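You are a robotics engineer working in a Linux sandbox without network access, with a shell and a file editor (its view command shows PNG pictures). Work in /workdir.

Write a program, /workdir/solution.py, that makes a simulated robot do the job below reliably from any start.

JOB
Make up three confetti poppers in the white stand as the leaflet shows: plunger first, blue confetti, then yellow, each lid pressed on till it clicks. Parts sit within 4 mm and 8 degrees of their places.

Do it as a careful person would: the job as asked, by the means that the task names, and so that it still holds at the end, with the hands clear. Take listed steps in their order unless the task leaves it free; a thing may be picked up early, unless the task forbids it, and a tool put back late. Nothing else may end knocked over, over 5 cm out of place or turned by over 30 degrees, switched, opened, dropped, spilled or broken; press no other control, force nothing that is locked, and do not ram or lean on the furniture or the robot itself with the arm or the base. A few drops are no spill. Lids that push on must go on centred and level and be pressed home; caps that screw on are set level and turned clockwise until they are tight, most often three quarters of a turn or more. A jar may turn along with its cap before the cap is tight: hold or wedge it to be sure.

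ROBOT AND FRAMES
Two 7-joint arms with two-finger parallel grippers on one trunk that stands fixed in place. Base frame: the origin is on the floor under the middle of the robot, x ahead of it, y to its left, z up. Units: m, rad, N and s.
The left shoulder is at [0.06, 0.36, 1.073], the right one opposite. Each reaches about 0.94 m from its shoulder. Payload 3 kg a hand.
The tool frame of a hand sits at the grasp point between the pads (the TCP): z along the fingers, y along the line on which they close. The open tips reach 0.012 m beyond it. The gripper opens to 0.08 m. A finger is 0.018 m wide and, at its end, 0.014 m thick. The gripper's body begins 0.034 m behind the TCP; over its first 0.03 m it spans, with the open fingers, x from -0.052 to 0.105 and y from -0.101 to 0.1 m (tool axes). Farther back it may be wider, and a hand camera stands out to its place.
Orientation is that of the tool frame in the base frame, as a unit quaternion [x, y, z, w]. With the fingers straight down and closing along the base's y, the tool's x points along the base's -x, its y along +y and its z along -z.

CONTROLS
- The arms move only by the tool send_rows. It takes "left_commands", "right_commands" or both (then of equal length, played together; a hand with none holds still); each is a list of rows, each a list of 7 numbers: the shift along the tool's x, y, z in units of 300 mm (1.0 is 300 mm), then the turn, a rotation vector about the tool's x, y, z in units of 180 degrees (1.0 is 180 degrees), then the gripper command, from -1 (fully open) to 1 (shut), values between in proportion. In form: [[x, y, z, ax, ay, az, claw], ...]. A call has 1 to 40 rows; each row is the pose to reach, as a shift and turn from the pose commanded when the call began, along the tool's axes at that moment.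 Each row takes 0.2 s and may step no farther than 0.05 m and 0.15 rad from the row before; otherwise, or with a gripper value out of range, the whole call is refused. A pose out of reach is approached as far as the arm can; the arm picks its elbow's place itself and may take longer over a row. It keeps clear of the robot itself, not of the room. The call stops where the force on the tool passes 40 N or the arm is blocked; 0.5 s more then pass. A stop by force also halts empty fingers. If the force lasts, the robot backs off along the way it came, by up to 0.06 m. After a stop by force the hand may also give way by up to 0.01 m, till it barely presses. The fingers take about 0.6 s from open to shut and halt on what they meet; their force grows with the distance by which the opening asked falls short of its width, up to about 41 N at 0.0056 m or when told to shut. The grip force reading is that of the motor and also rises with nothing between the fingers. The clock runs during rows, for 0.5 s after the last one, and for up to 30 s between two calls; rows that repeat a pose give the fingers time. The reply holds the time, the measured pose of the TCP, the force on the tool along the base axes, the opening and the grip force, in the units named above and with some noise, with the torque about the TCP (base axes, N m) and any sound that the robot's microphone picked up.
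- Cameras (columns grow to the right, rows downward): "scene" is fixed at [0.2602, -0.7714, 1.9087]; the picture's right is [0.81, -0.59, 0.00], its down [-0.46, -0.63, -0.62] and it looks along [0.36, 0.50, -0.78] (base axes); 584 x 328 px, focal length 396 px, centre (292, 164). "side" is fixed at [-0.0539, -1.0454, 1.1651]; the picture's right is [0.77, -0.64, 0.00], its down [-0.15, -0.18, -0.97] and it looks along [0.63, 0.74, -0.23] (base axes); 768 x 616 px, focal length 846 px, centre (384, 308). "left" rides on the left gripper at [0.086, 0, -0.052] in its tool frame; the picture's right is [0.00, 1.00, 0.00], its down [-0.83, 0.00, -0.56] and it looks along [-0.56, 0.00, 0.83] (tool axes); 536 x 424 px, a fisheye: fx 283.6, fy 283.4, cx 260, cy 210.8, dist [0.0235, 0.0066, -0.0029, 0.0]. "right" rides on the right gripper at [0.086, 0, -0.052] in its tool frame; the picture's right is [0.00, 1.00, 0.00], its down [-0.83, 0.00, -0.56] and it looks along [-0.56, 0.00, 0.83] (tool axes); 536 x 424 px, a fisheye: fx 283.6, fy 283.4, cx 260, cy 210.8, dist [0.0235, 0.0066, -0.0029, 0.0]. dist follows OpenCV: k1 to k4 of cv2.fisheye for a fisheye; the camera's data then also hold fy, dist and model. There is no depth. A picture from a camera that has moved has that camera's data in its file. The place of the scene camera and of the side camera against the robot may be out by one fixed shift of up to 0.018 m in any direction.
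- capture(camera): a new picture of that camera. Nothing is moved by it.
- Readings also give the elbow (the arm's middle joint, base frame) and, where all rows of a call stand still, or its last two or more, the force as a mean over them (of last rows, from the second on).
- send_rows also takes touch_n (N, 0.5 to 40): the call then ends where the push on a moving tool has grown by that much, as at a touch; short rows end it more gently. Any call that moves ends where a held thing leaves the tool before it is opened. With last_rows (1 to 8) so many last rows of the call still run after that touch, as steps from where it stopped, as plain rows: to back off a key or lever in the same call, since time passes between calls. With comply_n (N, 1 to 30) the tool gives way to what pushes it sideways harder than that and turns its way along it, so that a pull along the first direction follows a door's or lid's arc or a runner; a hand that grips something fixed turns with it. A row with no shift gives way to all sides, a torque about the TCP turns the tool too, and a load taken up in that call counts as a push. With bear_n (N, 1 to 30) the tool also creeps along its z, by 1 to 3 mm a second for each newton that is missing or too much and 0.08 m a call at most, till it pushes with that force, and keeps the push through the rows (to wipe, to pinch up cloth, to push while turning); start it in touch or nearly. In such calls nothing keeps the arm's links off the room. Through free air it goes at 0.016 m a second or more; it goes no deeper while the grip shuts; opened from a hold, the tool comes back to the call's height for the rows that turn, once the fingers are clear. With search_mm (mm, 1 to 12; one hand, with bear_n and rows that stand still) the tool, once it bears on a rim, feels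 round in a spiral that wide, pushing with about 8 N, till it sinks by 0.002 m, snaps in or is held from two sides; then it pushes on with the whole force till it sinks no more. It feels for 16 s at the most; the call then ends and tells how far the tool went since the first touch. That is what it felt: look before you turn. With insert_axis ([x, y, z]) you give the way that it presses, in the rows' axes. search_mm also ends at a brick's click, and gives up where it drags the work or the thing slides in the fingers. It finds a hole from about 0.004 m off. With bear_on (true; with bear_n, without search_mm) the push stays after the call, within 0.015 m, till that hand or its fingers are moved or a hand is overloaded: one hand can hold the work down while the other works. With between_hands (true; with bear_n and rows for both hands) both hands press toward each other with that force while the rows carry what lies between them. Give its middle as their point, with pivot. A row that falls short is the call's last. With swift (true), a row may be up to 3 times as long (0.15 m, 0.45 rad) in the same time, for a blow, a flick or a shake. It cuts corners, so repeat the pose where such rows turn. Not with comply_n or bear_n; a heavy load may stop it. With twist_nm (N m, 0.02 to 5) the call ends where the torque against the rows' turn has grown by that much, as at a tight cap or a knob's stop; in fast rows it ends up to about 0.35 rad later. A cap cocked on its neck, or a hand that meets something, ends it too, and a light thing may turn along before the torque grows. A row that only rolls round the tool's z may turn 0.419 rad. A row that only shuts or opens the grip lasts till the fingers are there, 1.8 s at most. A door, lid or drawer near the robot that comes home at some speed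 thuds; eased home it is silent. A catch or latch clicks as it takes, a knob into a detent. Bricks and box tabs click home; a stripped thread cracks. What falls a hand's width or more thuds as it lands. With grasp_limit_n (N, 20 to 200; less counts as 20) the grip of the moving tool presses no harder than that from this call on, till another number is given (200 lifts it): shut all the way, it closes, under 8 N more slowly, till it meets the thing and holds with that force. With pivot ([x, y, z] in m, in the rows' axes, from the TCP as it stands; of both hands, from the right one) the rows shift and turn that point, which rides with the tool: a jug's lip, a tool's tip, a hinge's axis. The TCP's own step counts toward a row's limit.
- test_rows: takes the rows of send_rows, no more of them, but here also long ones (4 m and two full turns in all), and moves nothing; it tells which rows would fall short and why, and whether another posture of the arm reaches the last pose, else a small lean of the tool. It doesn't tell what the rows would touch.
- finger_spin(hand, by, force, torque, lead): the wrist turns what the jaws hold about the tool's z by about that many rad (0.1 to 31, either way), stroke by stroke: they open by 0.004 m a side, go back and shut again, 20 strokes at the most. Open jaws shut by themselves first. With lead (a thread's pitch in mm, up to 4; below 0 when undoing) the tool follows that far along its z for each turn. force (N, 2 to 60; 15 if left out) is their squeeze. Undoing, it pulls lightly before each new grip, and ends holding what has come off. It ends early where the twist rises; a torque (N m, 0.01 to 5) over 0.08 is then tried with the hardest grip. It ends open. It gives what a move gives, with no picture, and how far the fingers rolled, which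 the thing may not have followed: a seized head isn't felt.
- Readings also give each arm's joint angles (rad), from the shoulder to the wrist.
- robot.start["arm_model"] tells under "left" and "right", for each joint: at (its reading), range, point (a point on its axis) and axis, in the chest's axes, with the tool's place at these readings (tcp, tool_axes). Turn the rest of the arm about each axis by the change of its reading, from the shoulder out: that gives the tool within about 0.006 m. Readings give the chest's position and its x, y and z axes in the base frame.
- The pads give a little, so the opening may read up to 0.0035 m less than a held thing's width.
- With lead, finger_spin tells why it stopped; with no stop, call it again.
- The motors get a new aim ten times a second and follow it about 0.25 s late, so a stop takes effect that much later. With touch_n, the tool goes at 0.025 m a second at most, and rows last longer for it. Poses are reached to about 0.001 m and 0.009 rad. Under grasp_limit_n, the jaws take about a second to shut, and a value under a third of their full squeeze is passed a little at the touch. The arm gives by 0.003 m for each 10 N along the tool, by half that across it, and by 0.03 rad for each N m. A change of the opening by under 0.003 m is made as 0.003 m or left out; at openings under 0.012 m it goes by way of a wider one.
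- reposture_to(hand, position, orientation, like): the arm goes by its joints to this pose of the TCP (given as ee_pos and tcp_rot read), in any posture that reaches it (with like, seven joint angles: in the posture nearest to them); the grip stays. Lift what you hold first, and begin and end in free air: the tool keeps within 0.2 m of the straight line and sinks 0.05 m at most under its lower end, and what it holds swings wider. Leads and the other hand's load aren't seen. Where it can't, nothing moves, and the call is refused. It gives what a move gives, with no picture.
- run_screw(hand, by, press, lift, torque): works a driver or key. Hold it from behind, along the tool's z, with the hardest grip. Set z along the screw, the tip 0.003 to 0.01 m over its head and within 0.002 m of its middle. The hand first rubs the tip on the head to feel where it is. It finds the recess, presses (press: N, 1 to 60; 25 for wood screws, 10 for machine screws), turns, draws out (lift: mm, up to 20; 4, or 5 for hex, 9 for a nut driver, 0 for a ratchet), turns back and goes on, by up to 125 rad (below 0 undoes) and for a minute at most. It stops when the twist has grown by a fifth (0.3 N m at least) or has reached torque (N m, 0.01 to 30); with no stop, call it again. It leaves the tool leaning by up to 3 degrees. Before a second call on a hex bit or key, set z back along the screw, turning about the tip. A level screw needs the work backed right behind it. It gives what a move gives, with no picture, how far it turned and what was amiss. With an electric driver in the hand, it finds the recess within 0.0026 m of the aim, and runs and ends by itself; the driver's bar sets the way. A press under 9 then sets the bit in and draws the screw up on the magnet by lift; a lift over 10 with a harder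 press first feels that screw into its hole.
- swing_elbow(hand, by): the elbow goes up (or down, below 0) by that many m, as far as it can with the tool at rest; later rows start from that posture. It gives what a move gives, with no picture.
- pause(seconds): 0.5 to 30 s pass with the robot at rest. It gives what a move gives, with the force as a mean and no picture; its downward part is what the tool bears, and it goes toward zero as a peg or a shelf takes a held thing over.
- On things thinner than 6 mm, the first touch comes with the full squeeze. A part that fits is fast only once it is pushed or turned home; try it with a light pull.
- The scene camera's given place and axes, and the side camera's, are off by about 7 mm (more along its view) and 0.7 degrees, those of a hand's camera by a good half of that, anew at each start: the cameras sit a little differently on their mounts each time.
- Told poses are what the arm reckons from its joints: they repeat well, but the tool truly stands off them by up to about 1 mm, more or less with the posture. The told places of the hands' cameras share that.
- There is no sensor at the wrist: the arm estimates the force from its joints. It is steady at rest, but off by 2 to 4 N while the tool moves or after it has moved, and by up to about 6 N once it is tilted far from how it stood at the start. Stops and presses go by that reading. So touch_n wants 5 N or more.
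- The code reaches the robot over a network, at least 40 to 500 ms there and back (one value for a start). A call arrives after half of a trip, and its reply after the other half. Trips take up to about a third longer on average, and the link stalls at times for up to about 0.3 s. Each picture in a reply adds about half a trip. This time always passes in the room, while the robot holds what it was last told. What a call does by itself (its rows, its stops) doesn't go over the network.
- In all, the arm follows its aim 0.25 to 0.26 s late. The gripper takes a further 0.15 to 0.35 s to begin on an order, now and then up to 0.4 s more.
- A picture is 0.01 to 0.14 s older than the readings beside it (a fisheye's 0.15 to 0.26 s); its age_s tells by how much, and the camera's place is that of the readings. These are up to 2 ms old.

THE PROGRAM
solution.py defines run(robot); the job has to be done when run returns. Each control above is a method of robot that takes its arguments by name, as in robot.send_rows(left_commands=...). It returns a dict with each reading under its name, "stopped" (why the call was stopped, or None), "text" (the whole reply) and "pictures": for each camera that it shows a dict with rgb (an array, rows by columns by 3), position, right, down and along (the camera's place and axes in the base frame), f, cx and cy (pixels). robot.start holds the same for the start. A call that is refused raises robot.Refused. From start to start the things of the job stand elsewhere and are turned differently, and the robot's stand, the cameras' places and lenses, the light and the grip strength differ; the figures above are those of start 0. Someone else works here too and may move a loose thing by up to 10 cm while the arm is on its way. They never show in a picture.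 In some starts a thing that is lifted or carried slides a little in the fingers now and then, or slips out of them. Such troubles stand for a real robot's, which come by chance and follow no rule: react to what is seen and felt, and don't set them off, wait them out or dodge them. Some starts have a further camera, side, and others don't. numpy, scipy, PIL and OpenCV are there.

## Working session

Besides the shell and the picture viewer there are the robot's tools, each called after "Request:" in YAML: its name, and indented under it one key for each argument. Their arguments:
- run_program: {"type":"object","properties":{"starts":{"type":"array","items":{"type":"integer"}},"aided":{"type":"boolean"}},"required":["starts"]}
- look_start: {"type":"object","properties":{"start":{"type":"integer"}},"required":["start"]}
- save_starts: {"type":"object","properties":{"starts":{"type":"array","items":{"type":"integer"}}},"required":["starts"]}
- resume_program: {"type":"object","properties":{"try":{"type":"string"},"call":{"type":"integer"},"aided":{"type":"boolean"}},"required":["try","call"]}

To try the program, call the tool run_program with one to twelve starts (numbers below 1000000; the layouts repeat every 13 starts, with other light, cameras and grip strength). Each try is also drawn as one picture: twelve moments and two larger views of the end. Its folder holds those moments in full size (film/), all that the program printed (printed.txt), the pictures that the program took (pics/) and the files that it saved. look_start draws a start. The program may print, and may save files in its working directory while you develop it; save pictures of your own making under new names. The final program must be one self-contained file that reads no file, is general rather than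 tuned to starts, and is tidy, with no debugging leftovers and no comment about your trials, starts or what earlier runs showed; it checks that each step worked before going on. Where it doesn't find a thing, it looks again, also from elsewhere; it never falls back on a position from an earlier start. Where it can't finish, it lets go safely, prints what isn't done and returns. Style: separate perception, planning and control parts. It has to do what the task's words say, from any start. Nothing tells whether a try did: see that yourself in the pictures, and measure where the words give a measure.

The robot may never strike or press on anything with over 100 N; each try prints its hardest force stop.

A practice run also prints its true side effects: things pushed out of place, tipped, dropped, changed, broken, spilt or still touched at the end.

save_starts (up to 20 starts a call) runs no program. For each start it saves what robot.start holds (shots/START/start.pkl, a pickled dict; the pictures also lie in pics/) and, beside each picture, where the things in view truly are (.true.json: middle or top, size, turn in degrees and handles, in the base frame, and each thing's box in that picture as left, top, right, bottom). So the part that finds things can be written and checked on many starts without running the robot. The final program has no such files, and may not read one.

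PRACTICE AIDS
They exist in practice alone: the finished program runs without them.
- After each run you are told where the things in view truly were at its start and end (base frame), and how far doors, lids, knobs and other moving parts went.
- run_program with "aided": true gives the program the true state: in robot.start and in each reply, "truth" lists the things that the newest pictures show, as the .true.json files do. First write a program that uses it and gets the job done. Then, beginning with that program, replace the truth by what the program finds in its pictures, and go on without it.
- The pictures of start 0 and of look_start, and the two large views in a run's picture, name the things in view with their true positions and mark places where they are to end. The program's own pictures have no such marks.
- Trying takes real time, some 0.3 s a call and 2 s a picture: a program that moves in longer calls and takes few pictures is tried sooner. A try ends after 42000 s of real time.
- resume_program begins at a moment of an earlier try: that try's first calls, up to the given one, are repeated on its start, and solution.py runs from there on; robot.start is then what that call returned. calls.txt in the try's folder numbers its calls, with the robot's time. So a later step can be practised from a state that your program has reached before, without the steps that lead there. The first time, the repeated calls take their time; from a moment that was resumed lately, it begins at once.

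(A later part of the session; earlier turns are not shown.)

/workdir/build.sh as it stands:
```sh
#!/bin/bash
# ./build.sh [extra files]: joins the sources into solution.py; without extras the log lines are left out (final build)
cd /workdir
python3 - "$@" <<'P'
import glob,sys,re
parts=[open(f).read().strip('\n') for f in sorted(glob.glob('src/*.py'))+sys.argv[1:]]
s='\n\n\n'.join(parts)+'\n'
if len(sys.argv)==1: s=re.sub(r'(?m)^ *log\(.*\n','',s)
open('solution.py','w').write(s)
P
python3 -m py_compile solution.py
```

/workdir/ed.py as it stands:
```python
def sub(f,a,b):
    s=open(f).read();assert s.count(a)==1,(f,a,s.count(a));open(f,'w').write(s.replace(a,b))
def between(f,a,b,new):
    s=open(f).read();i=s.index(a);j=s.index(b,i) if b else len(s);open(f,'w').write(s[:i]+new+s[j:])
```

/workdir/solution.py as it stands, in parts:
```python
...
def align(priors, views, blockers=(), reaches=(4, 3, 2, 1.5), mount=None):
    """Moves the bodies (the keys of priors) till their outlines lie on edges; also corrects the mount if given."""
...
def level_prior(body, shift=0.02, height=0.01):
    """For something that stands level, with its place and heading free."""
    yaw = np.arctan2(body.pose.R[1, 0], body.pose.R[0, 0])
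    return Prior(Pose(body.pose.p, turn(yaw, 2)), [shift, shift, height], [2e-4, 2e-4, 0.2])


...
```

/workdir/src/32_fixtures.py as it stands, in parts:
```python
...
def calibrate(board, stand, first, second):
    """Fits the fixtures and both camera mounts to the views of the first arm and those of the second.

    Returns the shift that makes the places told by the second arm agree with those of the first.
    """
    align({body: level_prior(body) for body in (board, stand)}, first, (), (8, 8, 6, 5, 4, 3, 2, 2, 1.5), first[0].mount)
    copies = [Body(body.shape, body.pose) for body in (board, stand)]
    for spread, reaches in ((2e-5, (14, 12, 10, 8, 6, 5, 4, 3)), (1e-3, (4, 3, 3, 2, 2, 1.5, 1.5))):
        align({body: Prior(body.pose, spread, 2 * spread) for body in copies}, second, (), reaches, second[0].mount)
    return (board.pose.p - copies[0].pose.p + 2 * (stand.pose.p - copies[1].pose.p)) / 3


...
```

```bash
cd /workdir && python3 - <<'P'
from ed import *
sub('src/32_fixtures.py','''    align({body: level_prior(body) for body in (board, stand)}, first, (), (8, 8, 6, 5, 4, 3, 2, 2, 1.5), first[0].mount)
''','''    priors = {body: level_prior(body) for body in (board, stand)}
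    align(priors, first, (), (8, 8, 6, 5, 4, 3, 2, 2, 1.5), first[0].mount)
''')
P
./build.sh && awk 'length>120' solution.py; cp solution.py v/final_b.py; sed -n 1,520p solution.py
```

```text
"""Makes up three confetti poppers in the white stand: tubes, plungers, blue, yellow, lids.

The file has these parts: geometry, models of the kit and the robot, perception, planning, control, the job.
Everything is located with the hand cameras, by fitting the known shapes to the edges in their pictures.
"""
import collections
import copy
import heapq
import itertools

import cv2
import numpy as np
from scipy import ndimage
from scipy.linalg import block_diag
from scipy.spatial.transform import Rotation


# ---------------------------------------------------------------- geometry

UP = np.array([0.0, 0.0, 1.0])


def unit(v):
    v = np.asarray(v, float)
    return v / (np.linalg.norm(v, axis=-1, keepdims=True) + 1e-12)


def turn(angle, axis):
    """Rotation matrices about the coordinate axis 0, 1 or 2."""
    angle = np.asarray(angle, float)
    i, j = (axis + 1) % 3, (axis + 2) % 3
    rot = np.zeros(angle.shape + (3, 3))
    rot[..., axis, axis] = 1.0
    rot[..., i, i] = rot[..., j, j] = np.cos(angle)
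    rot[..., j, i] = np.sin(angle)
    rot[..., i, j] = -rot[..., j, i]
    return rot


def from_rotvec(vector):
    return cv2.Rodrigues(np.asarray(vector, float))[0]


def to_rotvec(rot):
    return Rotation.from_matrix(rot).as_rotvec()


def angle_between(a, b):
    return float(np.arccos(np.clip(unit(a) @ unit(b), -1.0, 1.0)))


def heading(azimuth):
    return np.array([np.cos(azimuth), np.sin(azimuth), 0.0])


def frame_along(axis):
    """A rotation whose z is the axis and whose x is level."""
    z = unit(axis)
    x = np.array([-z[1], z[0], 0.0]) if abs(z[2]) < 0.9999 else np.array([z[2], 0.0, -z[0]])
    x = unit(x)
    return np.array([x, np.cross(z, x), z]).T


class Pose:
    """A rigid transform: position p and rotation matrix R."""

    def __init__(self, p=(0.0, 0.0, 0.0), R=None):
        self.p = np.array(p, float)
        self.R = np.eye(3) if R is None else np.array(R, float)

    def __matmul__(self, other):
        return Pose(self.apply(other.p), self.R @ other.R)

    @property
    def axis(self):
        return self.R[:, 2]

    def apply(self, points):
        return np.asarray(points, float) @ self.R.T + self.p

    def local(self, points):
        return (np.asarray(points, float) - self.p) @ self.R

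    def inverse(self):
        return Pose(-self.p @ self.R, self.R.T)

    def shifted(self, by):
        return Pose(self.p + by, self.R)


class Solid:
    """A box, or with round=True a cylinder about its z, given by its half sizes."""

    def __init__(self, pose, half, round=False):
        self.pose, self.half, self.round = pose, np.array(half, float), round
        self.radius = float(np.linalg.norm(self.half[1:] if round else self.half))

    def moved(self, pose):
        return Solid(pose @ self.pose, self.half, self.round)

    def distance(self, points):
        """Signed distance of the points from the surface."""
        q = self.pose.local(points)
        if self.round:
            q = np.stack([np.hypot(q[..., 0], q[..., 1]), q[..., 2]], -1)
        d = np.abs(q) - (self.half[1:] if self.round else self.half)
        return np.linalg.norm(np.maximum(d, 0.0), axis=-1) + np.minimum(d.max(-1), 0.0)

    def hides(self, eye, points, inset=0.0003):
        """Whether the solid, less an inset, lies between the eye and each point."""
        origin = self.pose.local(eye)
        ray = self.pose.local(points) - origin
        ray[np.abs(ray) < 1e-12] = 1e-12
        half = self.half - inset
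        a, b = (-half - origin) / ray, (half - origin) / ray
        enter, leave = np.minimum(a, b).max(-1), np.maximum(a, b).min(-1)
        if self.round:
            flat = (ray[..., :2] ** 2).sum(-1)
            middle = -(ray[..., :2] @ origin[:2]) / flat
            square = middle ** 2 - (origin[:2] @ origin[:2] - half[0] ** 2) / flat
            span = np.sqrt(np.maximum(square, 0.0))
            enter, leave = np.maximum(enter, middle - span), np.minimum(leave, middle + span)
        return np.maximum(enter, 0.0) < np.minimum(leave, 1.0)


def box(x, y, z):
    """A box from its three ranges."""
    ranges = np.array([x, y, z], float)
    return Solid(Pose(ranges.mean(1)), np.abs(np.diff(ranges)[:, 0]) / 2)


def cylinder(radius, z):
    return Solid(Pose([0.0, 0.0, np.mean(z)]), [radius, radius, abs(z[1] - z[0]) / 2], round=True)


def line_outline(start, end, count):
    """Points along a line, each with its tangent: an array of count x 2 x 3."""
    start, end = np.array(start, float), np.array(end, float)
    share = (np.arange(count)[:, None] + 1.0) / (count + 1)
    return np.stack([start + share * (end - start), np.tile(unit(end - start), (count, 1))], 1)


def circle_outline(centre, radius, count):
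    angle = (np.arange(count) + 0.5) * 2 * np.pi / count
    out = np.stack([np.cos(angle), np.sin(angle), 0 * angle], 1)
    return np.stack([centre + radius * out, out[:, [1, 0, 2]] * [-1, 1, 0]], 1)


def flank_outline(eye, radius, z, count):
    """The two sides of a cylinder about the z axis, as the eye sees them."""
    away = np.hypot(eye[0], eye[1])
    if away < 1.05 * radius:
        return np.zeros((0, 2, 3))
    sides = np.arctan2(eye[1], eye[0]) + np.arccos(radius / away) * np.array([-1, 1])
    return np.concatenate([line_outline(radius * heading(a) + z[0] * UP, radius * heading(a) + z[1] * UP, count)
                           for a in sides])


def rectangle_outline(x, y, z, spacing):
    corners = np.array([[x[0], y[0], z], [x[1], y[0], z], [x[1], y[1], z], [x[0], y[1], z]])
    return np.concatenate([line_outline(a, b, max(4, int(np.linalg.norm(b - a) / spacing)))
                           for a, b in zip(corners, np.roll(corners, -1, 0))])


# ---------------------------------------------------------------- models of the kit and the robot

class RoundShape:
    """A part that is round about its z, which points up once it is fitted. The origin is its middle.

    Sections are (radius, from, to). Those that are seen, or clear, stop short of bevels; rings are further edges.
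    """

    def __init__(self, name, sections, seen, clear=(), rings=()):
        self.name = name
        self.solids = [cylinder(r, ends) for r, *ends in sections]
        self.opaque = [cylinder(r, ends) for r, *ends in seen]
        self.radius = max(section[0] for section in sections)
        self.top = max(section[2] for section in sections)
        self.sections = sections
        self.flanks = list(seen) + list(clear)
        rings = [(r, z) for r, *ends in self.flanks for z in ends] + list(rings)
        self.rings = np.concatenate([circle_outline(z * UP, r, int(20 + 800 * r)) for r, z in rings])

    def outline(self, eye):
        return np.concatenate([self.rings] + [flank_outline(eye, r, (a, b), int(2 + 250 * (b - a)))
                                              for r, a, b in self.flanks])


class FlatShape:
    """A fixture of blocks whose top faces and drilled holes give its outline."""

    def __init__(self, name, blocks, holes, hidden=()):
        self.name = name
        self.solids = self.opaque = [box(*block) for block in list(blocks) + list(hidden)]
        self.edges = np.concatenate([rectangle_outline(x, y, z[1], 0.01) for x, y, z in blocks]
                                    + [circle_outline(centre, r, int(8 + 1900 * r)) for centre, r in holes])

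    def outline(self, eye):
        return self.edges


HOLE_ROW = (-0.085, 0.0, 0.085)
BOARD_THICKNESS = 0.009
STAND_HEIGHT = 0.082
NOZZLE_FOOT, TUBE_FOOT, TUBE_FLOOR = -0.0415, -0.0285, -0.0225
TUBE_BORE, DISC_THICKNESS = 0.021, 0.008

BOARD = FlatShape("board",
                  [((-0.16, 0.16), (-0.43, 0.43), (-BOARD_THICKNESS, 0.0)),
                   ((-0.075, -0.045), (0.175, 0.395), (0.0, 0.040)),
                   ((0.068, 0.122), (0.165, 0.405), (0.0, 0.016))],
                  [((-0.06, 0.285 + y, 0.040), 0.0033) for y in HOLE_ROW]
                  + [((0.095, 0.285 + y, 0.016), 0.0085) for y in HOLE_ROW])
STAND = FlatShape("stand",
                  [((-0.032, 0.032), (-0.135, 0.135), (0.070, STAND_HEIGHT)),
                   ((-0.05, 0.05), (-0.135, 0.135), (0.0, 0.012))],
                  [((0.0, y, STAND_HEIGHT), 0.0085) for y in HOLE_ROW],
                  [((-0.032, 0.032), (side * 0.123, side * 0.135), (0.0, 0.075)) for side in (-1, 1)])
TUBE = RoundShape("tube", [(0.008, NOZZLE_FOOT, TUBE_FOOT), (0.0235, TUBE_FOOT, 0.0415)],
                  [(0.008, -0.0408, TUBE_FOOT)], clear=[(0.0234, TUBE_FOOT, 0.0415)],
                  rings=[(TUBE_BORE, 0.0413), (0.0235, TUBE_FLOOR), (0.0032, TUBE_FOOT)])
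NOZZLE = RoundShape("tube's nozzle", [(0.008, NOZZLE_FOOT, TUBE_FOOT)], [(0.008, -0.0408, TUBE_FOOT)])
PLUNGER = RoundShape("plunger", [(0.02, 0.032, 0.04), (0.003, -0.04, 0.032)],
                     [(0.0199, 0.032, 0.0398), (0.003, -0.0395, 0.032)])
STEM = RoundShape("plunger's stem", [(0.003, -0.04, 0.0)], [(0.003, -0.0395, 0.0)])
BLUE = RoundShape("blue confetti", [(0.019, -0.013, 0.013)], [(0.0187, -0.0126, 0.012)])
YELLOW = RoundShape("yellow confetti", [(0.019, -0.013, 0.013)], [(0.0187, -0.0126, 0.012)])
LID = RoundShape("lid", [(0.027, -0.006, 0.006)], [(0.0269, -0.006, 0.005)])

# The tilts at which the parts rest on level ground.
PLUNGER_LEAN = np.arctan2(2 * PLUNGER.top - DISC_THICKNESS, PLUNGER.radius - 0.003)
RESTING_TILTS = {TUBE: (0.0, np.pi / 2, np.pi), PLUNGER: (PLUNGER_LEAN, np.pi), BLUE: (0.0, np.pi / 2),
                 YELLOW: (0.0, np.pi / 2), LID: (0.0, np.pi)}

BENCH = box((-0.20, 0.50), (-0.45, 0.75), (-0.06, -BOARD_THICKNESS))
# Room that the arms keep out of, in the frame of the board.
KEEP_OUT = [box((0.0, 0.15), (-0.425, 0.17), (0.0, 0.32)).moved(Pose([0.186, 0.0, -0.009], turn(0.47, 1))),  # leaflet
            box((0.174, 0.60), (-1.30, -0.468), (-0.75, 1.10)),  # shelves
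            box((-0.75, -0.22), (0.70, 1.30), (-0.75, 0.33))]  # chair


class Body:
    """A shape at a pose in the base frame."""

    def __init__(self, shape, pose):
        self.shape, self.pose = shape, pose

    def solids(self):
        return [solid.moved(self.pose) for solid in self.shape.solids]

    def opaque(self):
        return [solid.moved(self.pose) for solid in self.shape.opaque]

    def at(self, height):
        """The point of its axis at that height over its origin."""
        return self.pose.p + height * self.pose.axis

    def lowest(self):
        """The height of a round body's lowest point."""
        slant = np.hypot(*self.pose.axis[:2])
        return min(self.at(z)[2] - radius * slant for radius, *ends in self.shape.sections for z in ends)


PAD_CENTRE, PAD_HALF = 0.003, 0.009
FINGERTIP_EDGE = np.array([-0.008, 0.0, 0.012])
HAND_BODY = [box((-0.022, 0.022), (-0.102, 0.102), (-0.050, -0.034)),
             box((-0.030, 0.030), (-0.102, 0.102), (-0.110, -0.050)),
             box((-0.052, -0.028), (-0.017, 0.017), (-0.083, -0.044))]
HAND_FITTINGS = [box((0.075, 0.116), (-0.018, 0.018), (-0.085, -0.044)),  # camera
                 box((0.030, 0.080), (-0.008, 0.008), (-0.100, -0.068)),  # its stalk
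                 box((-0.030, 0.030), (-0.090, 0.090), (-0.155, -0.110))]  # cable and grip


def finger_solids(opening):
    """The fingers in the tool frame, from the tips to the roots."""
    steps = [(PAD_HALF, (0.0, 0.0145), (-0.006, 0.012)), (0.010, (0.007, 0.021), (-0.017, -0.006)),
             (0.0105, (0.010, 0.026), (-0.034, -0.017))]
    return [box((-x, x), side * (opening / 2 + np.array(y)), z) for x, y, z in steps for side in (-1, 1)]


SIDES = {"left": 1, "right": -1}
JOINT_RANGE = np.array([[-2.862, 2.862], [-1.727, 1.727], [-2.862, 2.862], [0.5, 3.036],
                        [-2.862, 2.862], [-0.575, 3.124], [-3.647, 2.076]])
UPPER_ARM, FOREARM = np.array([0.0825, 0.0, 0.316]), np.array([-0.0825, 0.0, 0.384])
WRIST_TO_TOOL = np.array([-0.088, 0.0, 0.207])


class ArmModel:
    """Kinematics of one arm. The left one is the mirror image of the right."""

    def __init__(self, name, start):
        self.side = SIDES[name]
        self.shoulder = np.array(start["chest position"]) + start["arm_model"][name]["point"][0]

    def forward(self, q):
        """Tool position, tool rotation, elbow and wrist for joint angles (... x 7)."""
        q, m = np.asarray(q, float), -self.side
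        rot = turn(m * q[..., 0], 2) @ turn(q[..., 1], 1) @ turn(m * q[..., 2], 2)
        elbow = self.shoulder + rot @ UPPER_ARM
        rot = rot @ turn(q[..., 3], 1)
        wrist = elbow + rot @ FOREARM
        rot = rot @ turn(m * q[..., 4], 2) @ turn(q[..., 5], 1)
        return wrist + rot @ WRIST_TO_TOOL, rot @ turn(m * q[..., 6], 2), elbow, wrist

    def tool(self, q):
        return Pose(*self.forward(q)[:2])

    def postures(self, pose, step=0.02):
        """All postures that reach the pose, found in closed form for each angle of the last joint."""
        m = -self.side
        q7 = np.arange(*JOINT_RANGE[6], step)
        flange = pose.R @ turn(-m * q7, 2)
        span = pose.p - flange @ WRIST_TO_TOOL - self.shoulder
        upper, fore = np.linalg.norm(UPPER_ARM), np.linalg.norm(FOREARM)
        bend = ((span ** 2).sum(1) - upper ** 2 - fore ** 2) / (2 * upper * fore)
        q4 = np.arccos(np.clip(bend, -1, 1)) + angle_between(UPPER_ARM, FOREARM)
        in_forearm = turn(-q4, 1) @ UPPER_ARM + FOREARM
        in_flange = np.einsum("nji,nj->ni", flange, span)
        ratio = in_forearm[:, 2] / np.hypot(in_flange[:, 0], in_flange[:, 2])
        keep = (np.abs(bend) < 1) & (np.abs(ratio) < 1)
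        q7, q4, flange, in_forearm, in_flange, ratio = (a[keep] for a in (q7, q4, flange, in_forearm, in_flange, ratio))
        found = []
        for branch in (1, -1):
            q6 = np.arctan2(-in_flange[:, 0], in_flange[:, 2]) + branch * np.arccos(ratio)
            across = np.einsum("nij,nj->ni", turn(q6, 1), in_flange) * np.sign(in_forearm[:, :1])
            q5 = -np.arctan2(across[:, 1], across[:, 0])
            rot = flange @ turn(-q6, 1) @ turn(-q5, 2) @ turn(-q4, 1)
            for s in (1, -1):
                q1, q3 = np.arctan2(s * rot[:, 1, 2], s * rot[:, 0, 2]), np.arctan2(s * rot[:, 2, 1], -s * rot[:, 2, 0])
                q2 = s * np.arccos(np.clip(rot[:, 2, 2], -1, 1))
                found.append(np.stack([m * q1, q2, m * q3, q4, m * q5, (q6 + 2) % (2 * np.pi) - 2, q7], 1))
        q = np.concatenate(found)
        return q[((q > JOINT_RANGE[:, 0]) & (q < JOINT_RANGE[:, 1])).all(1)]


# ---------------------------------------------------------------- perception: pictures and edge fitting

class Mount:
    """How a hand camera truly sits, as a correction to its told place, and the tint that it gives to white."""

    def __init__(self):
        self.pose = Pose()
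        self.white = np.zeros(2)


def sample(image, uv):
    """Image values at subpixel positions (... x 2)."""
    flat = np.asarray(uv, np.float32).reshape(-1, 2)
    width = 1024
    padded = np.resize(flat, (-(-max(len(flat), 1) // width), width, 2))
    values = cv2.remap(image, padded, None, cv2.INTER_LINEAR, borderMode=cv2.BORDER_REPLICATE)
    return values.reshape((-1,) + image.shape[2:])[:len(flat)].reshape(uv.shape[:-1] + image.shape[2:])


class View:
    """A picture of a hand's fisheye camera, with the tool pose and opening that it was taken at."""

    def __init__(self, picture, mount, tool, opening):
        axes = np.array([picture["right"], picture["down"], picture["along"]], float).T
        self.told = Pose(picture["position"], Rotation.from_matrix(axes).as_matrix())
        self.mount, self.tool, self.opening = mount, tool, opening
        self.focal = np.array([picture["f"], picture["fy"]])
        self.centre = np.array([picture["cx"], picture["cy"]])
        self.lens = np.append(np.array(picture["dist"], float)[::-1], 1.0)
        self.rgb = picture["rgb"].astype(np.float32)
        self.size = np.array(self.rgb.shape[1::-1])
        self.hand = [solid.moved(tool) for solid in finger_solids(opening) + HAND_BODY]
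        self.cache = {}

    @property
    def pose(self):
        return self.told @ self.mount.pose

    def in_tool_frame(self):
        """The same picture for things that are posed in the frame of the tool."""
        view = copy.copy(self)
        view.told, view.tool = self.tool.inverse() @ self.told, Pose()
        view.hand = finger_solids(self.opening) + HAND_BODY
        return view

    def shift(self, by):
        """Corrects the place from which it was taken."""
        self.told, self.tool = self.told.shifted(by), self.tool.shifted(by)
        self.hand = [solid.moved(Pose(by)) for solid in self.hand]

    def project(self, points):
        c = self.pose.local(points)
        off_axis = np.hypot(c[..., 0], c[..., 1]) + 1e-12
        angle = np.minimum(np.arctan2(off_axis, c[..., 2]), 1.5)
        return c[..., :2] * (angle * np.polyval(self.lens, angle ** 2) / off_axis)[..., None] * self.focal + self.centre

    def framed(self, uv):
        return ((uv > 5) & (uv < self.size - 6)).all(-1) & (np.linalg.norm(uv - self.centre, axis=-1) < 295)

    def sees(self, points, blockers=()):
        """Which points are in the picture and hidden by neither the hand nor the blockers."""
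        seen = self.framed(self.project(points))
        eye = self.pose.p
        for solids, inset in ((self.hand, -0.001), (blockers, 0.0002)):
            for solid in solids:
                seen[seen] = ~solid.hides(eye, points[seen], inset)
        return seen

    def edge_field(self):
        """Per pixel a vector at twice the angle of the edge's normal, of length 1 at a clear edge."""
        if "edges" not in self.cache:
            log = np.log(cv2.GaussianBlur(self.rgb, (0, 0), 0.8) + 25.0)
            gx, gy = cv2.Sobel(log, -1, 1, 0, scale=0.125), cv2.Sobel(log, -1, 0, 1, scale=0.125)
            xx, yy, xy = (cv2.GaussianBlur(t.sum(2), (0, 0), 0.8) for t in (gx * gx, gy * gy, gx * gy))
            grain = 4.0 * np.percentile(xx + yy, 25) + 5e-5
            self.cache["edges"] = np.dstack([xx - yy, 2 * xy]) / (xx + yy + grain)[..., None]
        return self.cache["edges"]

    def nearest_edges(self, uv, normals, reach):
        """For each point the offset along its normal to the likeliest edge, and a weight for that edge."""
        steps = np.arange(-np.ceil(reach) - 1.5, np.ceil(reach) + 1.6, 0.5)
        line = uv[:, None] + steps[:, None] * normals[:, None]
        along = (normals[:, ::-1] * [-1, 1])[:, None]
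        profile = np.mean([sample(self.rgb, line + k * along) for k in (-1.3, 0.0, 1.3)], 0)
        slope = np.linalg.norm(profile[:, 4:] - profile[:, :-4], axis=2)
        before, here, after, steps = slope[:, :-2], slope[:, 1:-1], slope[:, 2:], steps[3:-3]
        contrast = here / (profile.mean((1, 2))[:, None] + 25.0)
        merit = np.sqrt(contrast) * ((here >= before) & (here >= after)) * np.exp(-(steps / reach) ** 2)
        best = np.arange(len(uv)), merit.argmax(1)
        curve = np.minimum(before[best] - 2 * here[best] + after[best], -1e-6)
        offset = steps[best[1]] + np.clip(0.25 * (before[best] - after[best]) / curve, -0.25, 0.25)
        return offset, np.clip(contrast[best] / 0.08 - 0.25, 0.0, 1.0) * (merit[best] > 0)


def visible_outline(body, view, blockers):
    """The points of a body's outline that the view shows, and the outline's normals in the picture."""
    outline = body.shape.outline(body.pose.local(view.pose.p))
    points, tangents = body.pose.apply(outline[:, 0]), outline[:, 1] @ body.pose.R.T
    seen = view.sees(points, body.opaque() + list(blockers))
    points, tangents = points[seen], tangents[seen]
    along = unit(view.project(points + 1e-4 * tangents) - view.project(points))
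    return points, along[:, ::-1] * [-1, 1]


def is_in_sight(body, view, blockers):
    """Whether enough of the body's outline would be in the picture to tell if it is there."""
    return len(visible_outline(body, view, blockers)[0]) > 40


def edge_support(body, views, blockers=(), shifts=None):
    """How well edges in the views bear out the body's outline, from 0 to 1; for each shift if any are given."""
    moves = np.zeros((1, 3)) if shifts is None else shifts
    total, count = np.zeros(len(moves)), 20
    for view in views:
        points, normals = visible_outline(body, view, blockers)
        doubled = np.stack([normals[:, 0] ** 2 - normals[:, 1] ** 2, 2 * normals[:, 0] * normals[:, 1]], 1)
        if len(points):
            total += (sample(view.edge_field(), view.project(points + moves[:, None])) * doubled).sum((1, 2))
            count += len(points)
    return float(total[0] / count) if shifts is None else total / count


class Prior:
    """Where something is expected, with the spreads of its shift and turn along the given axes."""

    def __init__(self, pose, shift, twist, axes=np.eye(3)):
        self.pose = pose
        self.weight = np.zeros((6, 6))
        for k, spread in ((0, shift), (3, twist)):
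            self.weight[k:k + 3, k:k + 3] = axes @ np.diag(np.ones(3) / np.square(spread)) @ axes.T

    def pull(self, pose):
        return np.append(self.pose.p - pose.p, to_rotvec(self.pose.R @ pose.R.T))


def align(priors, views, blockers=(), reaches=(4, 3, 2, 1.5), mount=None):
    """Moves the bodies (the keys of priors) till their outlines lie on edges; also corrects the mount if given."""
    bodies = list(priors)
    if mount is not None:
        priors = {**priors, mount: Prior(Pose(), 0.006, 0.01)}
    for reach in reaches:
        slopes, offsets, weights = [], [], []
        for (k, body), view in itertools.product(enumerate(bodies), views):
            others = [solid for other in bodies if other is not body for solid in other.opaque()]
            points, normals = visible_outline(body, view, others + list(blockers))
            if len(points) < 3:
                continue
            uv, camera = view.project(points), view.pose
            offset, weight = view.nearest_edges(uv, normals, reach)
            gain = ((view.project(points + 1e-5 * np.eye(3)[:, None]) - uv) * normals).sum(2).T / 1e-5
            slope = np.zeros((len(points), 6 * len(priors)))
            slope[:, 6 * k:6 * k + 6] = np.hstack([gain, np.cross(points - body.pose.p, gain)])
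            if mount is not None:
                slope[:, -6:] = -np.hstack([gain @ view.told.R, np.cross(points - camera.p, gain) @ view.told.R])
            slopes.append(slope)
            offsets.append(offset)
            weights.append(weight)
        if not slopes:
            return
        slope, offset, weight = np.concatenate(slopes), np.concatenate(offsets), np.concatenate(weights)
        stiffness = block_diag(*[prior.weight for prior in priors.values()])
        pull = stiffness @ np.concatenate([prior.pull(thing.pose) for thing, prior in priors.items()])
        step = np.zeros(slope.shape[1])
        for scale in (1.0, 0.6, 0.4, 0.3, 0.3):
            w = weight / (1 + ((offset - slope @ step) / (scale * reach)) ** 2)
            step = np.linalg.solve(slope.T @ (slope * w[:, None]) + stiffness, slope.T @ (w * offset) + pull)
        for thing, move in zip(priors, step.reshape(-1, 6)):
            thing.pose = Pose(thing.pose.p + move[:3], from_rotvec(move[3:]) @ thing.pose.R)


def level_prior(body, shift=0.02, height=0.01):
    """For something that stands level, with its place and heading free."""
    yaw = np.arctan2(body.pose.R[1, 0], body.pose.R[0, 0])
    return Prior(Pose(body.pose.p, turn(yaw, 2)), [shift, shift, height], [2e-4, 2e-4, 0.2])


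def shift_grid(reach, step, axes=np.eye(3)[:2]):
    """Shifts on a square grid along the axes."""
    ticks = np.arange(-round(reach / step), round(reach / step) + 1) * step
    return np.array(list(itertools.product(ticks, repeat=len(axes)))) @ np.asarray(axes)


# ---------------------------------------------------------------- perception: board and stand

WORK_PLACE = (0.75, 0.0, 0.75)  # the middle of the search for the board
```

Request:
run_program:
  starts: [63,64,65,66,67,68,69,70]

```text
start 63: the program ran to its end; ended at 2033 s after 1164 calls; force stops 0; side effects: none; picture: runs/022_start63/film.png
truly, at the start (base frame, m): popper tube middle [0.631, 0.47, 0.781], turned -4.0 degrees; popper plunger middle [0.832, 0.474, 0.756], turned -42.0 degrees; blue confetti stack middle [0.85, -0.18, 0.762], turned -90.0 degrees; yellow confetti stack middle [0.85, -0.265, 0.762], turned -90.0 degrees; popper tube middle [0.726, 0.462, 0.781], turned 16.0 degrees; popper plunger middle [0.734, 0.252, 0.761], turned -11.0 degrees; blue confetti stack middle [0.778, -0.393, 0.762], turned -165.0 degrees; yellow confetti stack middle [0.765, -0.18, 0.762], turned -90.0 degrees; popper tube middle [0.613, 0.154, 0.79], turned -144.0 degrees; popper plunger middle [0.594, 0.24, 0.756], turned -67.0 degrees; blue confetti stack middle [0.765, -0.265, 0.762], turned -90.0 degrees; yellow confetti stack middle [0.858, -0.393, 0.762], turned -116.0 degrees; popper lid middle [0.675, -0.18, 0.755], turned -90.0 degrees; popper lid middle [0.675, -0.265, 0.755], turned -90.0 degrees; popper lid middle [0.675, -0.35, 0.755], turned -90.0 degrees; popper kit board middle [0.75, 0.02, 0.764], turned -90.0 degrees
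truly, at the end (base frame, m): popper tube middle [0.801, -0.065, 0.859], turned -15.0 degrees; popper plunger middle [0.801, -0.064, 0.805], turned -158.0 degrees; blue confetti stack middle [0.872, -0.145, 0.762], turned -29.0 degrees; yellow confetti stack middle [0.802, 0.019, 0.884], turned -49.0 degrees; popper tube middle [0.801, 0.105, 0.859], turned -84.0 degrees; popper plunger middle [0.801, 0.105, 0.805], turned -19.0 degrees; blue confetti stack middle [0.801, 0.105, 0.858], turned -145.0 degrees; yellow confetti stack middle [0.801, 0.105, 0.884], turned -70.0 degrees; popper tube middle [0.802, 0.02, 0.859], turned -112.0 degrees; popper plunger middle [0.802, 0.02, 0.804], turned 34.0 degrees; blue confetti stack middle [0.803, 0.021, 0.858], turned -71.0 degrees; yellow confetti stack middle [0.858, -0.393, 0.762], turned -116.0 degrees; popper lid middle [0.675, -0.18, 0.755], turned -90.0 degrees; popper lid middle [0.802, 0.02, 0.897], turned -138.0 degrees; popper lid middle [0.801, 0.105, 0.897], turned -133.0 degrees
plunger for popper 1: it left the fingers; looking again
blue confetti for popper 1: it left the fingers; looking again
blue confetti for popper 1: none lies where it can be gripped; looking again
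blue confetti for popper 1: none lies where it can be gripped; looking again
blue confetti for popper 1: none lies where it can be gripped; looking again
blue confetti for popper 1: none lies where it can be gripped; looking again
blue confetti for popper 1: none lies where it can be gripped; looking again
blue confetti for popper 1: none lies where it can be gripped; looking again
blue confetti for popper 1: none lies where it can be gripped; looking again
blue confetti for popper 1: none lies where it can be gripped; looking again
blue confetti for popper 1: none lies where it can be gripped; looking again
Not done: popper 1 lacks its blue confetti, yellow confetti, lid.
Popper 2 is made up and its lid has clicked.
Popper 3 is made up and its lid has clicked.

start 64: the program ran to its end; ended at 1147 s after 829 calls; force stops 0; side effects: none; picture: runs/022_start64/film.png
truly, at the start (base frame, m): popper tube middle [0.756, 0.331, 0.772], turned 97.0 degrees; popper plunger middle [0.629, 0.38, 0.761], turned 113.0 degrees; blue confetti stack middle [0.85, -0.23, 0.762], turned -90.0 degrees; yellow confetti stack middle [0.85, -0.315, 0.762], turned -90.0 degrees; popper tube middle [0.845, 0.255, 0.793], turned -90.0 degrees; popper plunger middle [0.748, 0.232, 0.761], turned -155.0 degrees; blue confetti stack middle [0.765, -0.4, 0.762], turned -90.0 degrees; yellow confetti stack middle [0.765, -0.23, 0.762], turned -90.0 degrees; popper tube middle [0.653, -0.034, 0.79], turned -11.0 degrees; popper plunger middle [0.632, 0.172, 0.761], turned 157.0 degrees; blue confetti stack middle [0.765, -0.315, 0.762], turned -90.0 degrees; yellow confetti stack middle [0.822, -0.452, 0.762], turned -13.0 degrees; popper lid middle [0.675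, -0.23, 0.755], turned -90.0 degrees; popper lid middle [0.675, -0.315, 0.755], turned -90.0 degrees; popper lid middle [0.675, -0.4, 0.755], turned -90.0 degrees
truly, at the end (base frame, m): popper tube middle [0.801, 0.056, 0.859], turned -74.0 degrees; popper plunger middle [0.8, -0.115, 0.805], turned -163.0 degrees; blue confetti stack middle [0.802, -0.116, 0.858], turned -128.0 degrees; yellow confetti stack middle [0.802, -0.116, 0.884], turned -60.0 degrees; popper tube middle [0.801, -0.03, 0.859], turned 170.0 degrees; popper plunger middle [0.801, 0.056, 0.805], turned 18.0 degrees; blue confetti stack middle [0.802, 0.055, 0.858], turned -2.0 degrees; yellow confetti stack middle [0.803, 0.057, 0.884], turned -71.0 degrees; popper tube middle [0.801, -0.115, 0.859], turned -21.0 degrees; popper plunger middle [0.802, -0.031, 0.805], turned 107.0 degrees; blue confetti stack middle [0.802, -0.028, 0.858], turned -9.0 degrees; yellow confetti stack middle [0.802, -0.029, 0.884], turned 6.0 degrees; popper lid middle [0.801, -0.115, 0.897], turned -60.0 degrees; popper lid middle [0.801, -0.03, 0.897], turned -135.0 degrees; popper lid middle [0.801, 0.056, 0.897], turned -136.0 degrees
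Popper 1 is made up and its lid has clicked.
Popper 2 is made up and its lid has clicked.
Popper 3 is made up and its lid has clicked.

start 65: the program ran to its end; ended at 1407 s after 906 calls; force stops 0; side effects: none; picture: runs/022_start65/film.png
truly, at the start (base frame, m): popper tube middle [0.832, 0.462, 0.763], turned -180.0 degrees; popper plunger middle [0.673, 0.422, 0.752], turned 111.0 degrees; blue confetti stack middle [0.85, -0.23, 0.762], turned -90.0 degrees; yellow confetti stack middle [0.85, -0.315, 0.762], turned -90.0 degrees; popper tube middle [0.765, 0.411, 0.781], turned 74.0 degrees; popper plunger middle [0.734, 0.323, 0.761], turned 162.0 degrees; blue confetti stack middle [0.725, -0.442, 0.762], turned -131.0 degrees; yellow confetti stack middle [0.765, -0.23, 0.762], turned -90.0 degrees; popper tube middle [0.905, 0.131, 0.79], turned -55.0 degrees; popper plunger middle [0.815, 0.175, 0.769], turned 83.0 degrees; blue confetti stack middle [0.81, -0.467, 0.76], turned 46.0 degrees; yellow confetti stack middle [0.885, -0.426, 0.762], turned 154.0 degrees; popper lid middle [0.675, -0.23, 0.755], turned -90.0 degrees; popper lid middle [0.675, -0.315, 0.755], turned -90.0 degrees; popper lid middle [0.593, -0.445, 0.753], turned -129.0 degrees; popper kit board middle [0.75, -0.03, 0.764], turned -90.0 degrees
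truly, at the end (base frame, m): popper tube middle [0.801, 0.056, 0.859], turned 65.0 degrees; popper plunger middle [0.801, -0.114, 0.805], turned 84.0 degrees; blue confetti stack middle [0.801, -0.114, 0.858], turned -126.0 degrees; yellow confetti stack middle [0.802, -0.031, 0.884], turned -48.0 degrees; popper tube middle [0.801, -0.115, 0.859], turned 94.0 degrees; popper plunger middle [0.802, 0.056, 0.805], turned 25.0 degrees; blue confetti stack middle [0.803, 0.055, 0.858], turned -46.0 degrees; yellow confetti stack middle [0.801, 0.056, 0.884], turned -70.0 degrees; popper tube middle [0.801, -0.03, 0.859], turned -105.0 degrees; popper plunger middle [0.801, -0.03, 0.805], turned 132.0 degrees; blue confetti stack middle [0.8, -0.03, 0.858], turned 109.0 degrees; yellow confetti stack middle [0.801, -0.113, 0.884], turned 174.0 degrees; popper lid middle [0.801, -0.115, 0.897], turned -60.0 degrees; popper lid middle [0.801, -0.03, 0.897], turned -138.0 degrees; popper lid middle [0.801, 0.056, 0.897], turned -20.0 degrees
lid for popper 3: something is in the way of the right hand; looking again
Popper 1 is made up and its lid has clicked.
Popper 2 is made up and its lid has clicked.
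Popper 3 is made up and its lid has clicked.

start 66: the program ran to its end; ended at 1125 s after 864 calls; force stops 0; side effects: none; picture: runs/022_start66/film.png
truly, at the start (base frame, m): popper tube middle [0.759, 0.28, 0.79], turned -174.0 degrees; popper plunger middle [0.772, 0.471, 0.752], turned 121.0 degrees; blue confetti stack middle [0.85, -0.18, 0.762], turned -90.0 degrees; yellow confetti stack middle [0.85, -0.265, 0.762], turned -90.0 degrees; popper tube middle [0.626, 0.321, 0.79], turned -163.0 degrees; popper plunger middle [0.669, 0.425, 0.761], turned -79.0 degrees; blue confetti stack middle [0.777, -0.377, 0.762], turned -39.0 degrees; yellow confetti stack middle [0.765, -0.18, 0.762], turned -90.0 degrees; popper tube middle [0.638, 0.066, 0.79], turned -58.0 degrees; popper plunger middle [0.585, 0.217, 0.756], turned 145.0 degrees; blue confetti stack middle [0.765, -0.265, 0.762], turned -90.0 degrees; yellow confetti stack middle [0.85, -0.35, 0.762], turned -90.0 degrees; popper lid middle [0.675, -0.18, 0.755], turned -90.0 degrees; popper lid middle [0.675, -0.265, 0.755], turned -90.0 degrees; popper lid middle [0.593, -0.399, 0.752], turned 51.0 degrees; popper kit board middle [0.75, 0.02, 0.764], turned -90.0 degrees
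truly, at the end (base frame, m): popper tube middle [0.8, 0.106, 0.859], turned 127.0 degrees; popper plunger middle [0.8, 0.105, 0.805], turned 73.0 degrees; blue confetti stack middle [0.801, -0.063, 0.858], turned -126.0 degrees; yellow confetti stack middle [0.802, 0.021, 0.884], turned -7.0 degrees; popper tube middle [0.801, 0.019, 0.859], turned 138.0 degrees; popper plunger middle [0.801, -0.064, 0.805], turned 111.0 degrees; blue confetti stack middle [0.801, 0.107, 0.858], turned -38.0 degrees; yellow confetti stack middle [0.801, 0.107, 0.884], turned -66.0 degrees; popper tube middle [0.801, -0.064, 0.859], turned -88.0 degrees; popper plunger middle [0.801, 0.02, 0.805], turned 103.0 degrees; blue confetti stack middle [0.802, 0.019, 0.858], turned 0.0 degrees; yellow confetti stack middle [0.801, -0.063, 0.884], turned -55.0 degrees; popper lid middle [0.801, -0.064, 0.897], turned -60.0 degrees; popper lid middle [0.801, 0.019, 0.897], turned -137.0 degrees; popper lid middle [0.8, 0.106, 0.897], turned -173.0 degrees
plunger for popper 1: it can't be made out between the fingers; looking again
Popper 1 is made up and its lid has clicked.
Popper 2 is made up and its lid has clicked.
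Popper 3 is made up and its lid has clicked.

start 67: the program ran to its end; ended at 1113 s after 832 calls; force stops 0; side effects: none; picture: runs/022_start67/film.png
truly, at the start (base frame, m): popper tube middle [0.788, 0.393, 0.79], turned 51.0 degrees; popper plunger middle [0.818, 0.531, 0.752], turned 155.0 degrees; blue confetti stack middle [0.812, -0.409, 0.762], turned 31.0 degrees; yellow confetti stack middle [0.85, -0.265, 0.762], turned -90.0 degrees; popper tube middle [0.628, 0.466, 0.781], turned 44.0 degrees; popper plunger middle [0.628, 0.319, 0.761], turned -158.0 degrees; blue confetti stack middle [0.726, -0.417, 0.76], turned -134.0 degrees; yellow confetti stack middle [0.765, -0.18, 0.762], turned -90.0 degrees; popper tube middle [0.624, 0.224, 0.79], turned 122.0 degrees; popper plunger middle [0.781, 0.239, 0.769], turned -76.0 degrees; blue confetti stack middle [0.765, -0.265, 0.762], turned -90.0 degrees; yellow confetti stack middle [0.886, -0.417, 0.76], turned -104.0 degrees; popper lid middle [0.675, -0.18, 0.755], turned -90.0 degrees; popper lid middle [0.675, -0.265, 0.755], turned -90.0 degrees; popper lid middle [0.642, -0.391, 0.755], turned 15.0 degrees; popper kit board middle [0.75, 0.02, 0.764], turned -90.0 degrees
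truly, at the end (base frame, m): popper tube middle [0.8, 0.106, 0.859], turned -29.0 degrees; popper plunger middle [0.802, 0.021, 0.805], turned 75.0 degrees; blue confetti stack middle [0.801, -0.063, 0.858], turned 52.0 degrees; yellow confetti stack middle [0.8, 0.019, 0.884], turned -49.0 degrees; popper tube middle [0.801, -0.064, 0.859], turned 44.0 degrees; popper plunger middle [0.801, -0.065, 0.805], turned 79.0 degrees; blue confetti stack middle [0.799, 0.106, 0.858], turned -47.0 degrees; yellow confetti stack middle [0.799, 0.107, 0.884], turned -70.0 degrees; popper tube middle [0.802, 0.02, 0.859], turned 63.0 degrees; popper plunger middle [0.801, 0.105, 0.805], turned 47.0 degrees; blue confetti stack middle [0.8, 0.02, 0.858], turned -69.0 degrees; yellow confetti stack middle [0.8, -0.065, 0.884], turned 13.0 degrees; popper lid middle [0.801, -0.064, 0.897], turned -50.0 degrees; popper lid middle [0.802, 0.02, 0.897], turned -136.0 degrees; popper lid middle [0.8, 0.106, 0.897], turned 115.0 degrees
Popper 1 is made up and its lid has clicked.
Popper 2 is made up and its lid has clicked.
Popper 3 is made up and its lid has clicked.

start 68: the program ran to its end; ended at 1592 s after 1072 calls; force stops 0; side effects: none; picture: runs/022_start68/film.png
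truly, at the start (base frame, m): popper tube middle [0.844, 0.531, 0.763], turned -8.0 degrees; popper plunger middle [0.674, 0.423, 0.761], turned -53.0 degrees; blue confetti stack middle [0.85, -0.18, 0.762], turned -90.0 degrees; yellow confetti stack middle [0.85, -0.265, 0.762], turned -90.0 degrees; popper tube middle [0.643, 0.321, 0.79], turned 137.0 degrees; popper plunger middle [0.732, 0.311, 0.761], turned 24.0 degrees; blue confetti stack middle [0.75, -0.406, 0.762], turned -57.0 degrees; yellow confetti stack middle [0.765, -0.18, 0.762], turned -90.0 degrees; popper tube middle [0.693, -0.06, 0.79], turned -153.0 degrees; popper plunger middle [0.648, 0.225, 0.761], turned 10.0 degrees; blue confetti stack middle [0.765, -0.265, 0.762], turned -90.0 degrees; yellow confetti stack middle [0.85, -0.35, 0.762], turned -90.0 degrees; popper lid middle [0.675, -0.18, 0.755], turned -90.0 degrees; popper lid middle [0.675, -0.265, 0.755], turned -90.0 degrees; popper lid middle [0.643, -0.385, 0.755], turned -119.0 degrees; popper stand middle [0.8, 0.02, 0.79], turned -90.0 degrees
truly, at the end (base frame, m): popper tube middle [0.8, 0.105, 0.859], turned -114.0 degrees; popper plunger middle [0.799, 0.02, 0.805], turned 23.0 degrees; blue confetti stack middle [0.799, -0.065, 0.858], turned -128.0 degrees; yellow confetti stack middle [0.801, 0.018, 0.884], turned -11.0 degrees; popper tube middle [0.8, -0.065, 0.859], turned 107.0 degrees; popper plunger middle [0.801, 0.104, 0.805], turned 77.0 degrees; blue confetti stack middle [0.8, 0.104, 0.858], turned 38.0 degrees; yellow confetti stack middle [0.801, 0.106, 0.884], turned -71.0 degrees; popper tube middle [0.8, 0.02, 0.859], turned 175.0 degrees; popper plunger middle [0.801, -0.066, 0.805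], turned 137.0 degrees; blue confetti stack middle [0.798, 0.018, 0.858], turned 3.0 degrees; yellow confetti stack middle [0.799, -0.064, 0.884], turned -58.0 degrees; popper lid middle [0.8, -0.065, 0.897], turned -47.0 degrees; popper lid middle [0.8, 0.02, 0.897], turned -136.0 degrees; popper lid middle [0.8, 0.105, 0.897], turned -137.0 degrees
tube for popper 1: it is no longer where it was seen; looking again
tube for popper 1: it is no longer where it was seen; looking again
tube for popper 2: it left the fingers; looking again
Popper 1 is made up and its lid has clicked.
Popper 2 is made up and its lid has clicked.
Popper 3 is made up and its lid has clicked.

start 69: the program ran to its end; ended at 1268 s after 780 calls; force stops 0; side effects: none; picture: runs/022_start69/film.png
truly, at the start (base frame, m): popper tube middle [0.756, 0.287, 0.772], turned -82.0 degrees; popper plunger middle [0.698, 0.422, 0.761], turned -101.0 degrees; blue confetti stack middle [0.85, -0.18, 0.762], turned -90.0 degrees; yellow confetti stack middle [0.85, -0.265, 0.762], turned -90.0 degrees; popper tube middle [0.77, 0.419, 0.79], turned 97.0 degrees; popper plunger middle [0.622, 0.366, 0.761], turned 130.0 degrees; blue confetti stack middle [0.74, -0.376, 0.762], turned -7.0 degrees; yellow confetti stack middle [0.765, -0.18, 0.762], turned -90.0 degrees; popper tube middle [0.619, 0.076, 0.79], turned 34.0 degrees; popper plunger middle [0.606, 0.281, 0.756], turned -100.0 degrees; blue confetti stack middle [0.765, -0.265, 0.762], turned -90.0 degrees; yellow confetti stack middle [0.877, -0.385, 0.762], turned 9.0 degrees; popper lid middle [0.675, -0.18, 0.755], turned -90.0 degrees; popper lid middle [0.811, -0.377, 0.755], turned 5.0 degrees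; popper lid middle [0.675, -0.35, 0.755], turned -90.0 degrees; popper kit board middle [0.75, 0.02, 0.764], turned -90.0 degrees
truly, at the end (base frame, m): popper tube middle [0.801, 0.106, 0.859], turned 103.0 degrees; popper plunger middle [0.801, 0.105, 0.805], turned 65.0 degrees; blue confetti stack middle [0.803, -0.064, 0.858], turned -130.0 degrees; yellow confetti stack middle [0.802, 0.021, 0.884], turned -50.0 degrees; popper tube middle [0.801, 0.021, 0.859], turned 77.0 degrees; popper plunger middle [0.8, 0.021, 0.805], turned 70.0 degrees; blue confetti stack middle [0.802, 0.021, 0.858], turned 41.0 degrees; yellow confetti stack middle [0.801, 0.107, 0.884], turned -69.0 degrees; popper tube middle [0.801, -0.064, 0.859], turned -6.0 degrees; popper plunger middle [0.801, -0.064, 0.804], turned 95.0 degrees; blue confetti stack middle [0.802, 0.107, 0.858], turned -95.0 degrees; yellow confetti stack middle [0.802, -0.063, 0.884], turned 39.0 degrees; popper lid middle [0.801, 0.021, 0.897], turned -47.0 degrees; popper lid middle [0.801, -0.064, 0.897], turned 38.0 degrees; popper lid middle [0.801, 0.106, 0.897], turned -11.0 degrees
Popper 1 is made up and its lid has clicked.
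Popper 2 is made up and its lid has clicked.
Popper 3 is made up and its lid has clicked.

start 70: the program ran to its end; ended at 1417 s after 896 calls; force stops 0; side effects: none; picture: runs/022_start70/film.png
truly, at the start (base frame, m): popper tube middle [0.765, 0.546, 0.763], turned 172.0 degrees; popper plunger middle [0.627, 0.405, 0.761], turned 111.0 degrees; blue confetti stack middle [0.85, -0.18, 0.762], turned -90.0 degrees; yellow confetti stack middle [0.85, -0.265, 0.762], turned -90.0 degrees; popper tube middle [0.845, 0.305, 0.793], turned -90.0 degrees; popper plunger middle [0.72, 0.371, 0.761], turned 169.0 degrees; blue confetti stack middle [0.785, -0.4, 0.762], turned 106.0 degrees; yellow confetti stack middle [0.765, -0.18, 0.762], turned -90.0 degrees; popper tube middle [0.641, 0.147, 0.79], turned 160.0 degrees; popper plunger middle [0.767, 0.265, 0.761], turned -37.0 degrees; blue confetti stack middle [0.765, -0.265, 0.762], turned -90.0 degrees; yellow confetti stack middle [0.606, -0.382, 0.762], turned -91.0 degrees; popper lid middle [0.675, -0.18, 0.755], turned -90.0 degrees; popper lid middle [0.675, -0.265, 0.755], turned -90.0 degrees; popper lid middle [0.675, -0.35, 0.755], turned -90.0 degrees; popper kit board middle [0.75, 0.02, 0.764], turned -90.0 degrees
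truly, at the end (base frame, m): popper tube middle [0.801, 0.106, 0.859], turned 96.0 degrees; popper plunger middle [0.8, 0.019, 0.805], turned 77.0 degrees; blue confetti stack middle [0.804, -0.064, 0.858], turned -126.0 degrees; yellow confetti stack middle [0.803, -0.064, 0.884], turned -72.0 degrees; popper tube middle [0.8, 0.019, 0.859], turned -161.0 degrees; popper plunger middle [0.802, 0.106, 0.805], turned 42.0 degrees; blue confetti stack middle [0.801, 0.02, 0.858], turned 160.0 degrees; yellow confetti stack middle [0.8, 0.02, 0.884], turned -69.0 degrees; popper tube middle [0.802, -0.064, 0.859], turned -159.0 degrees; popper plunger middle [0.802, -0.064, 0.804], turned -171.0 degrees; blue confetti stack middle [0.801, 0.108, 0.858], turned -85.0 degrees; yellow confetti stack middle [0.802, 0.107, 0.884], turned -107.0 degrees; popper lid middle [0.802, -0.064, 0.897], turned -50.0 degrees; popper lid middle [0.8, 0.019, 0.897], turned -135.0 degrees; popper lid middle [0.801, 0.106, 0.897], turned -140.0 degrees
blue confetti for popper 3: it left the fingers; looking again
Popper 1 is made up and its lid has clicked.
Popper 2 is made up and its lid has clicked.
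Popper 3 is made up and its lid has clicked.
```

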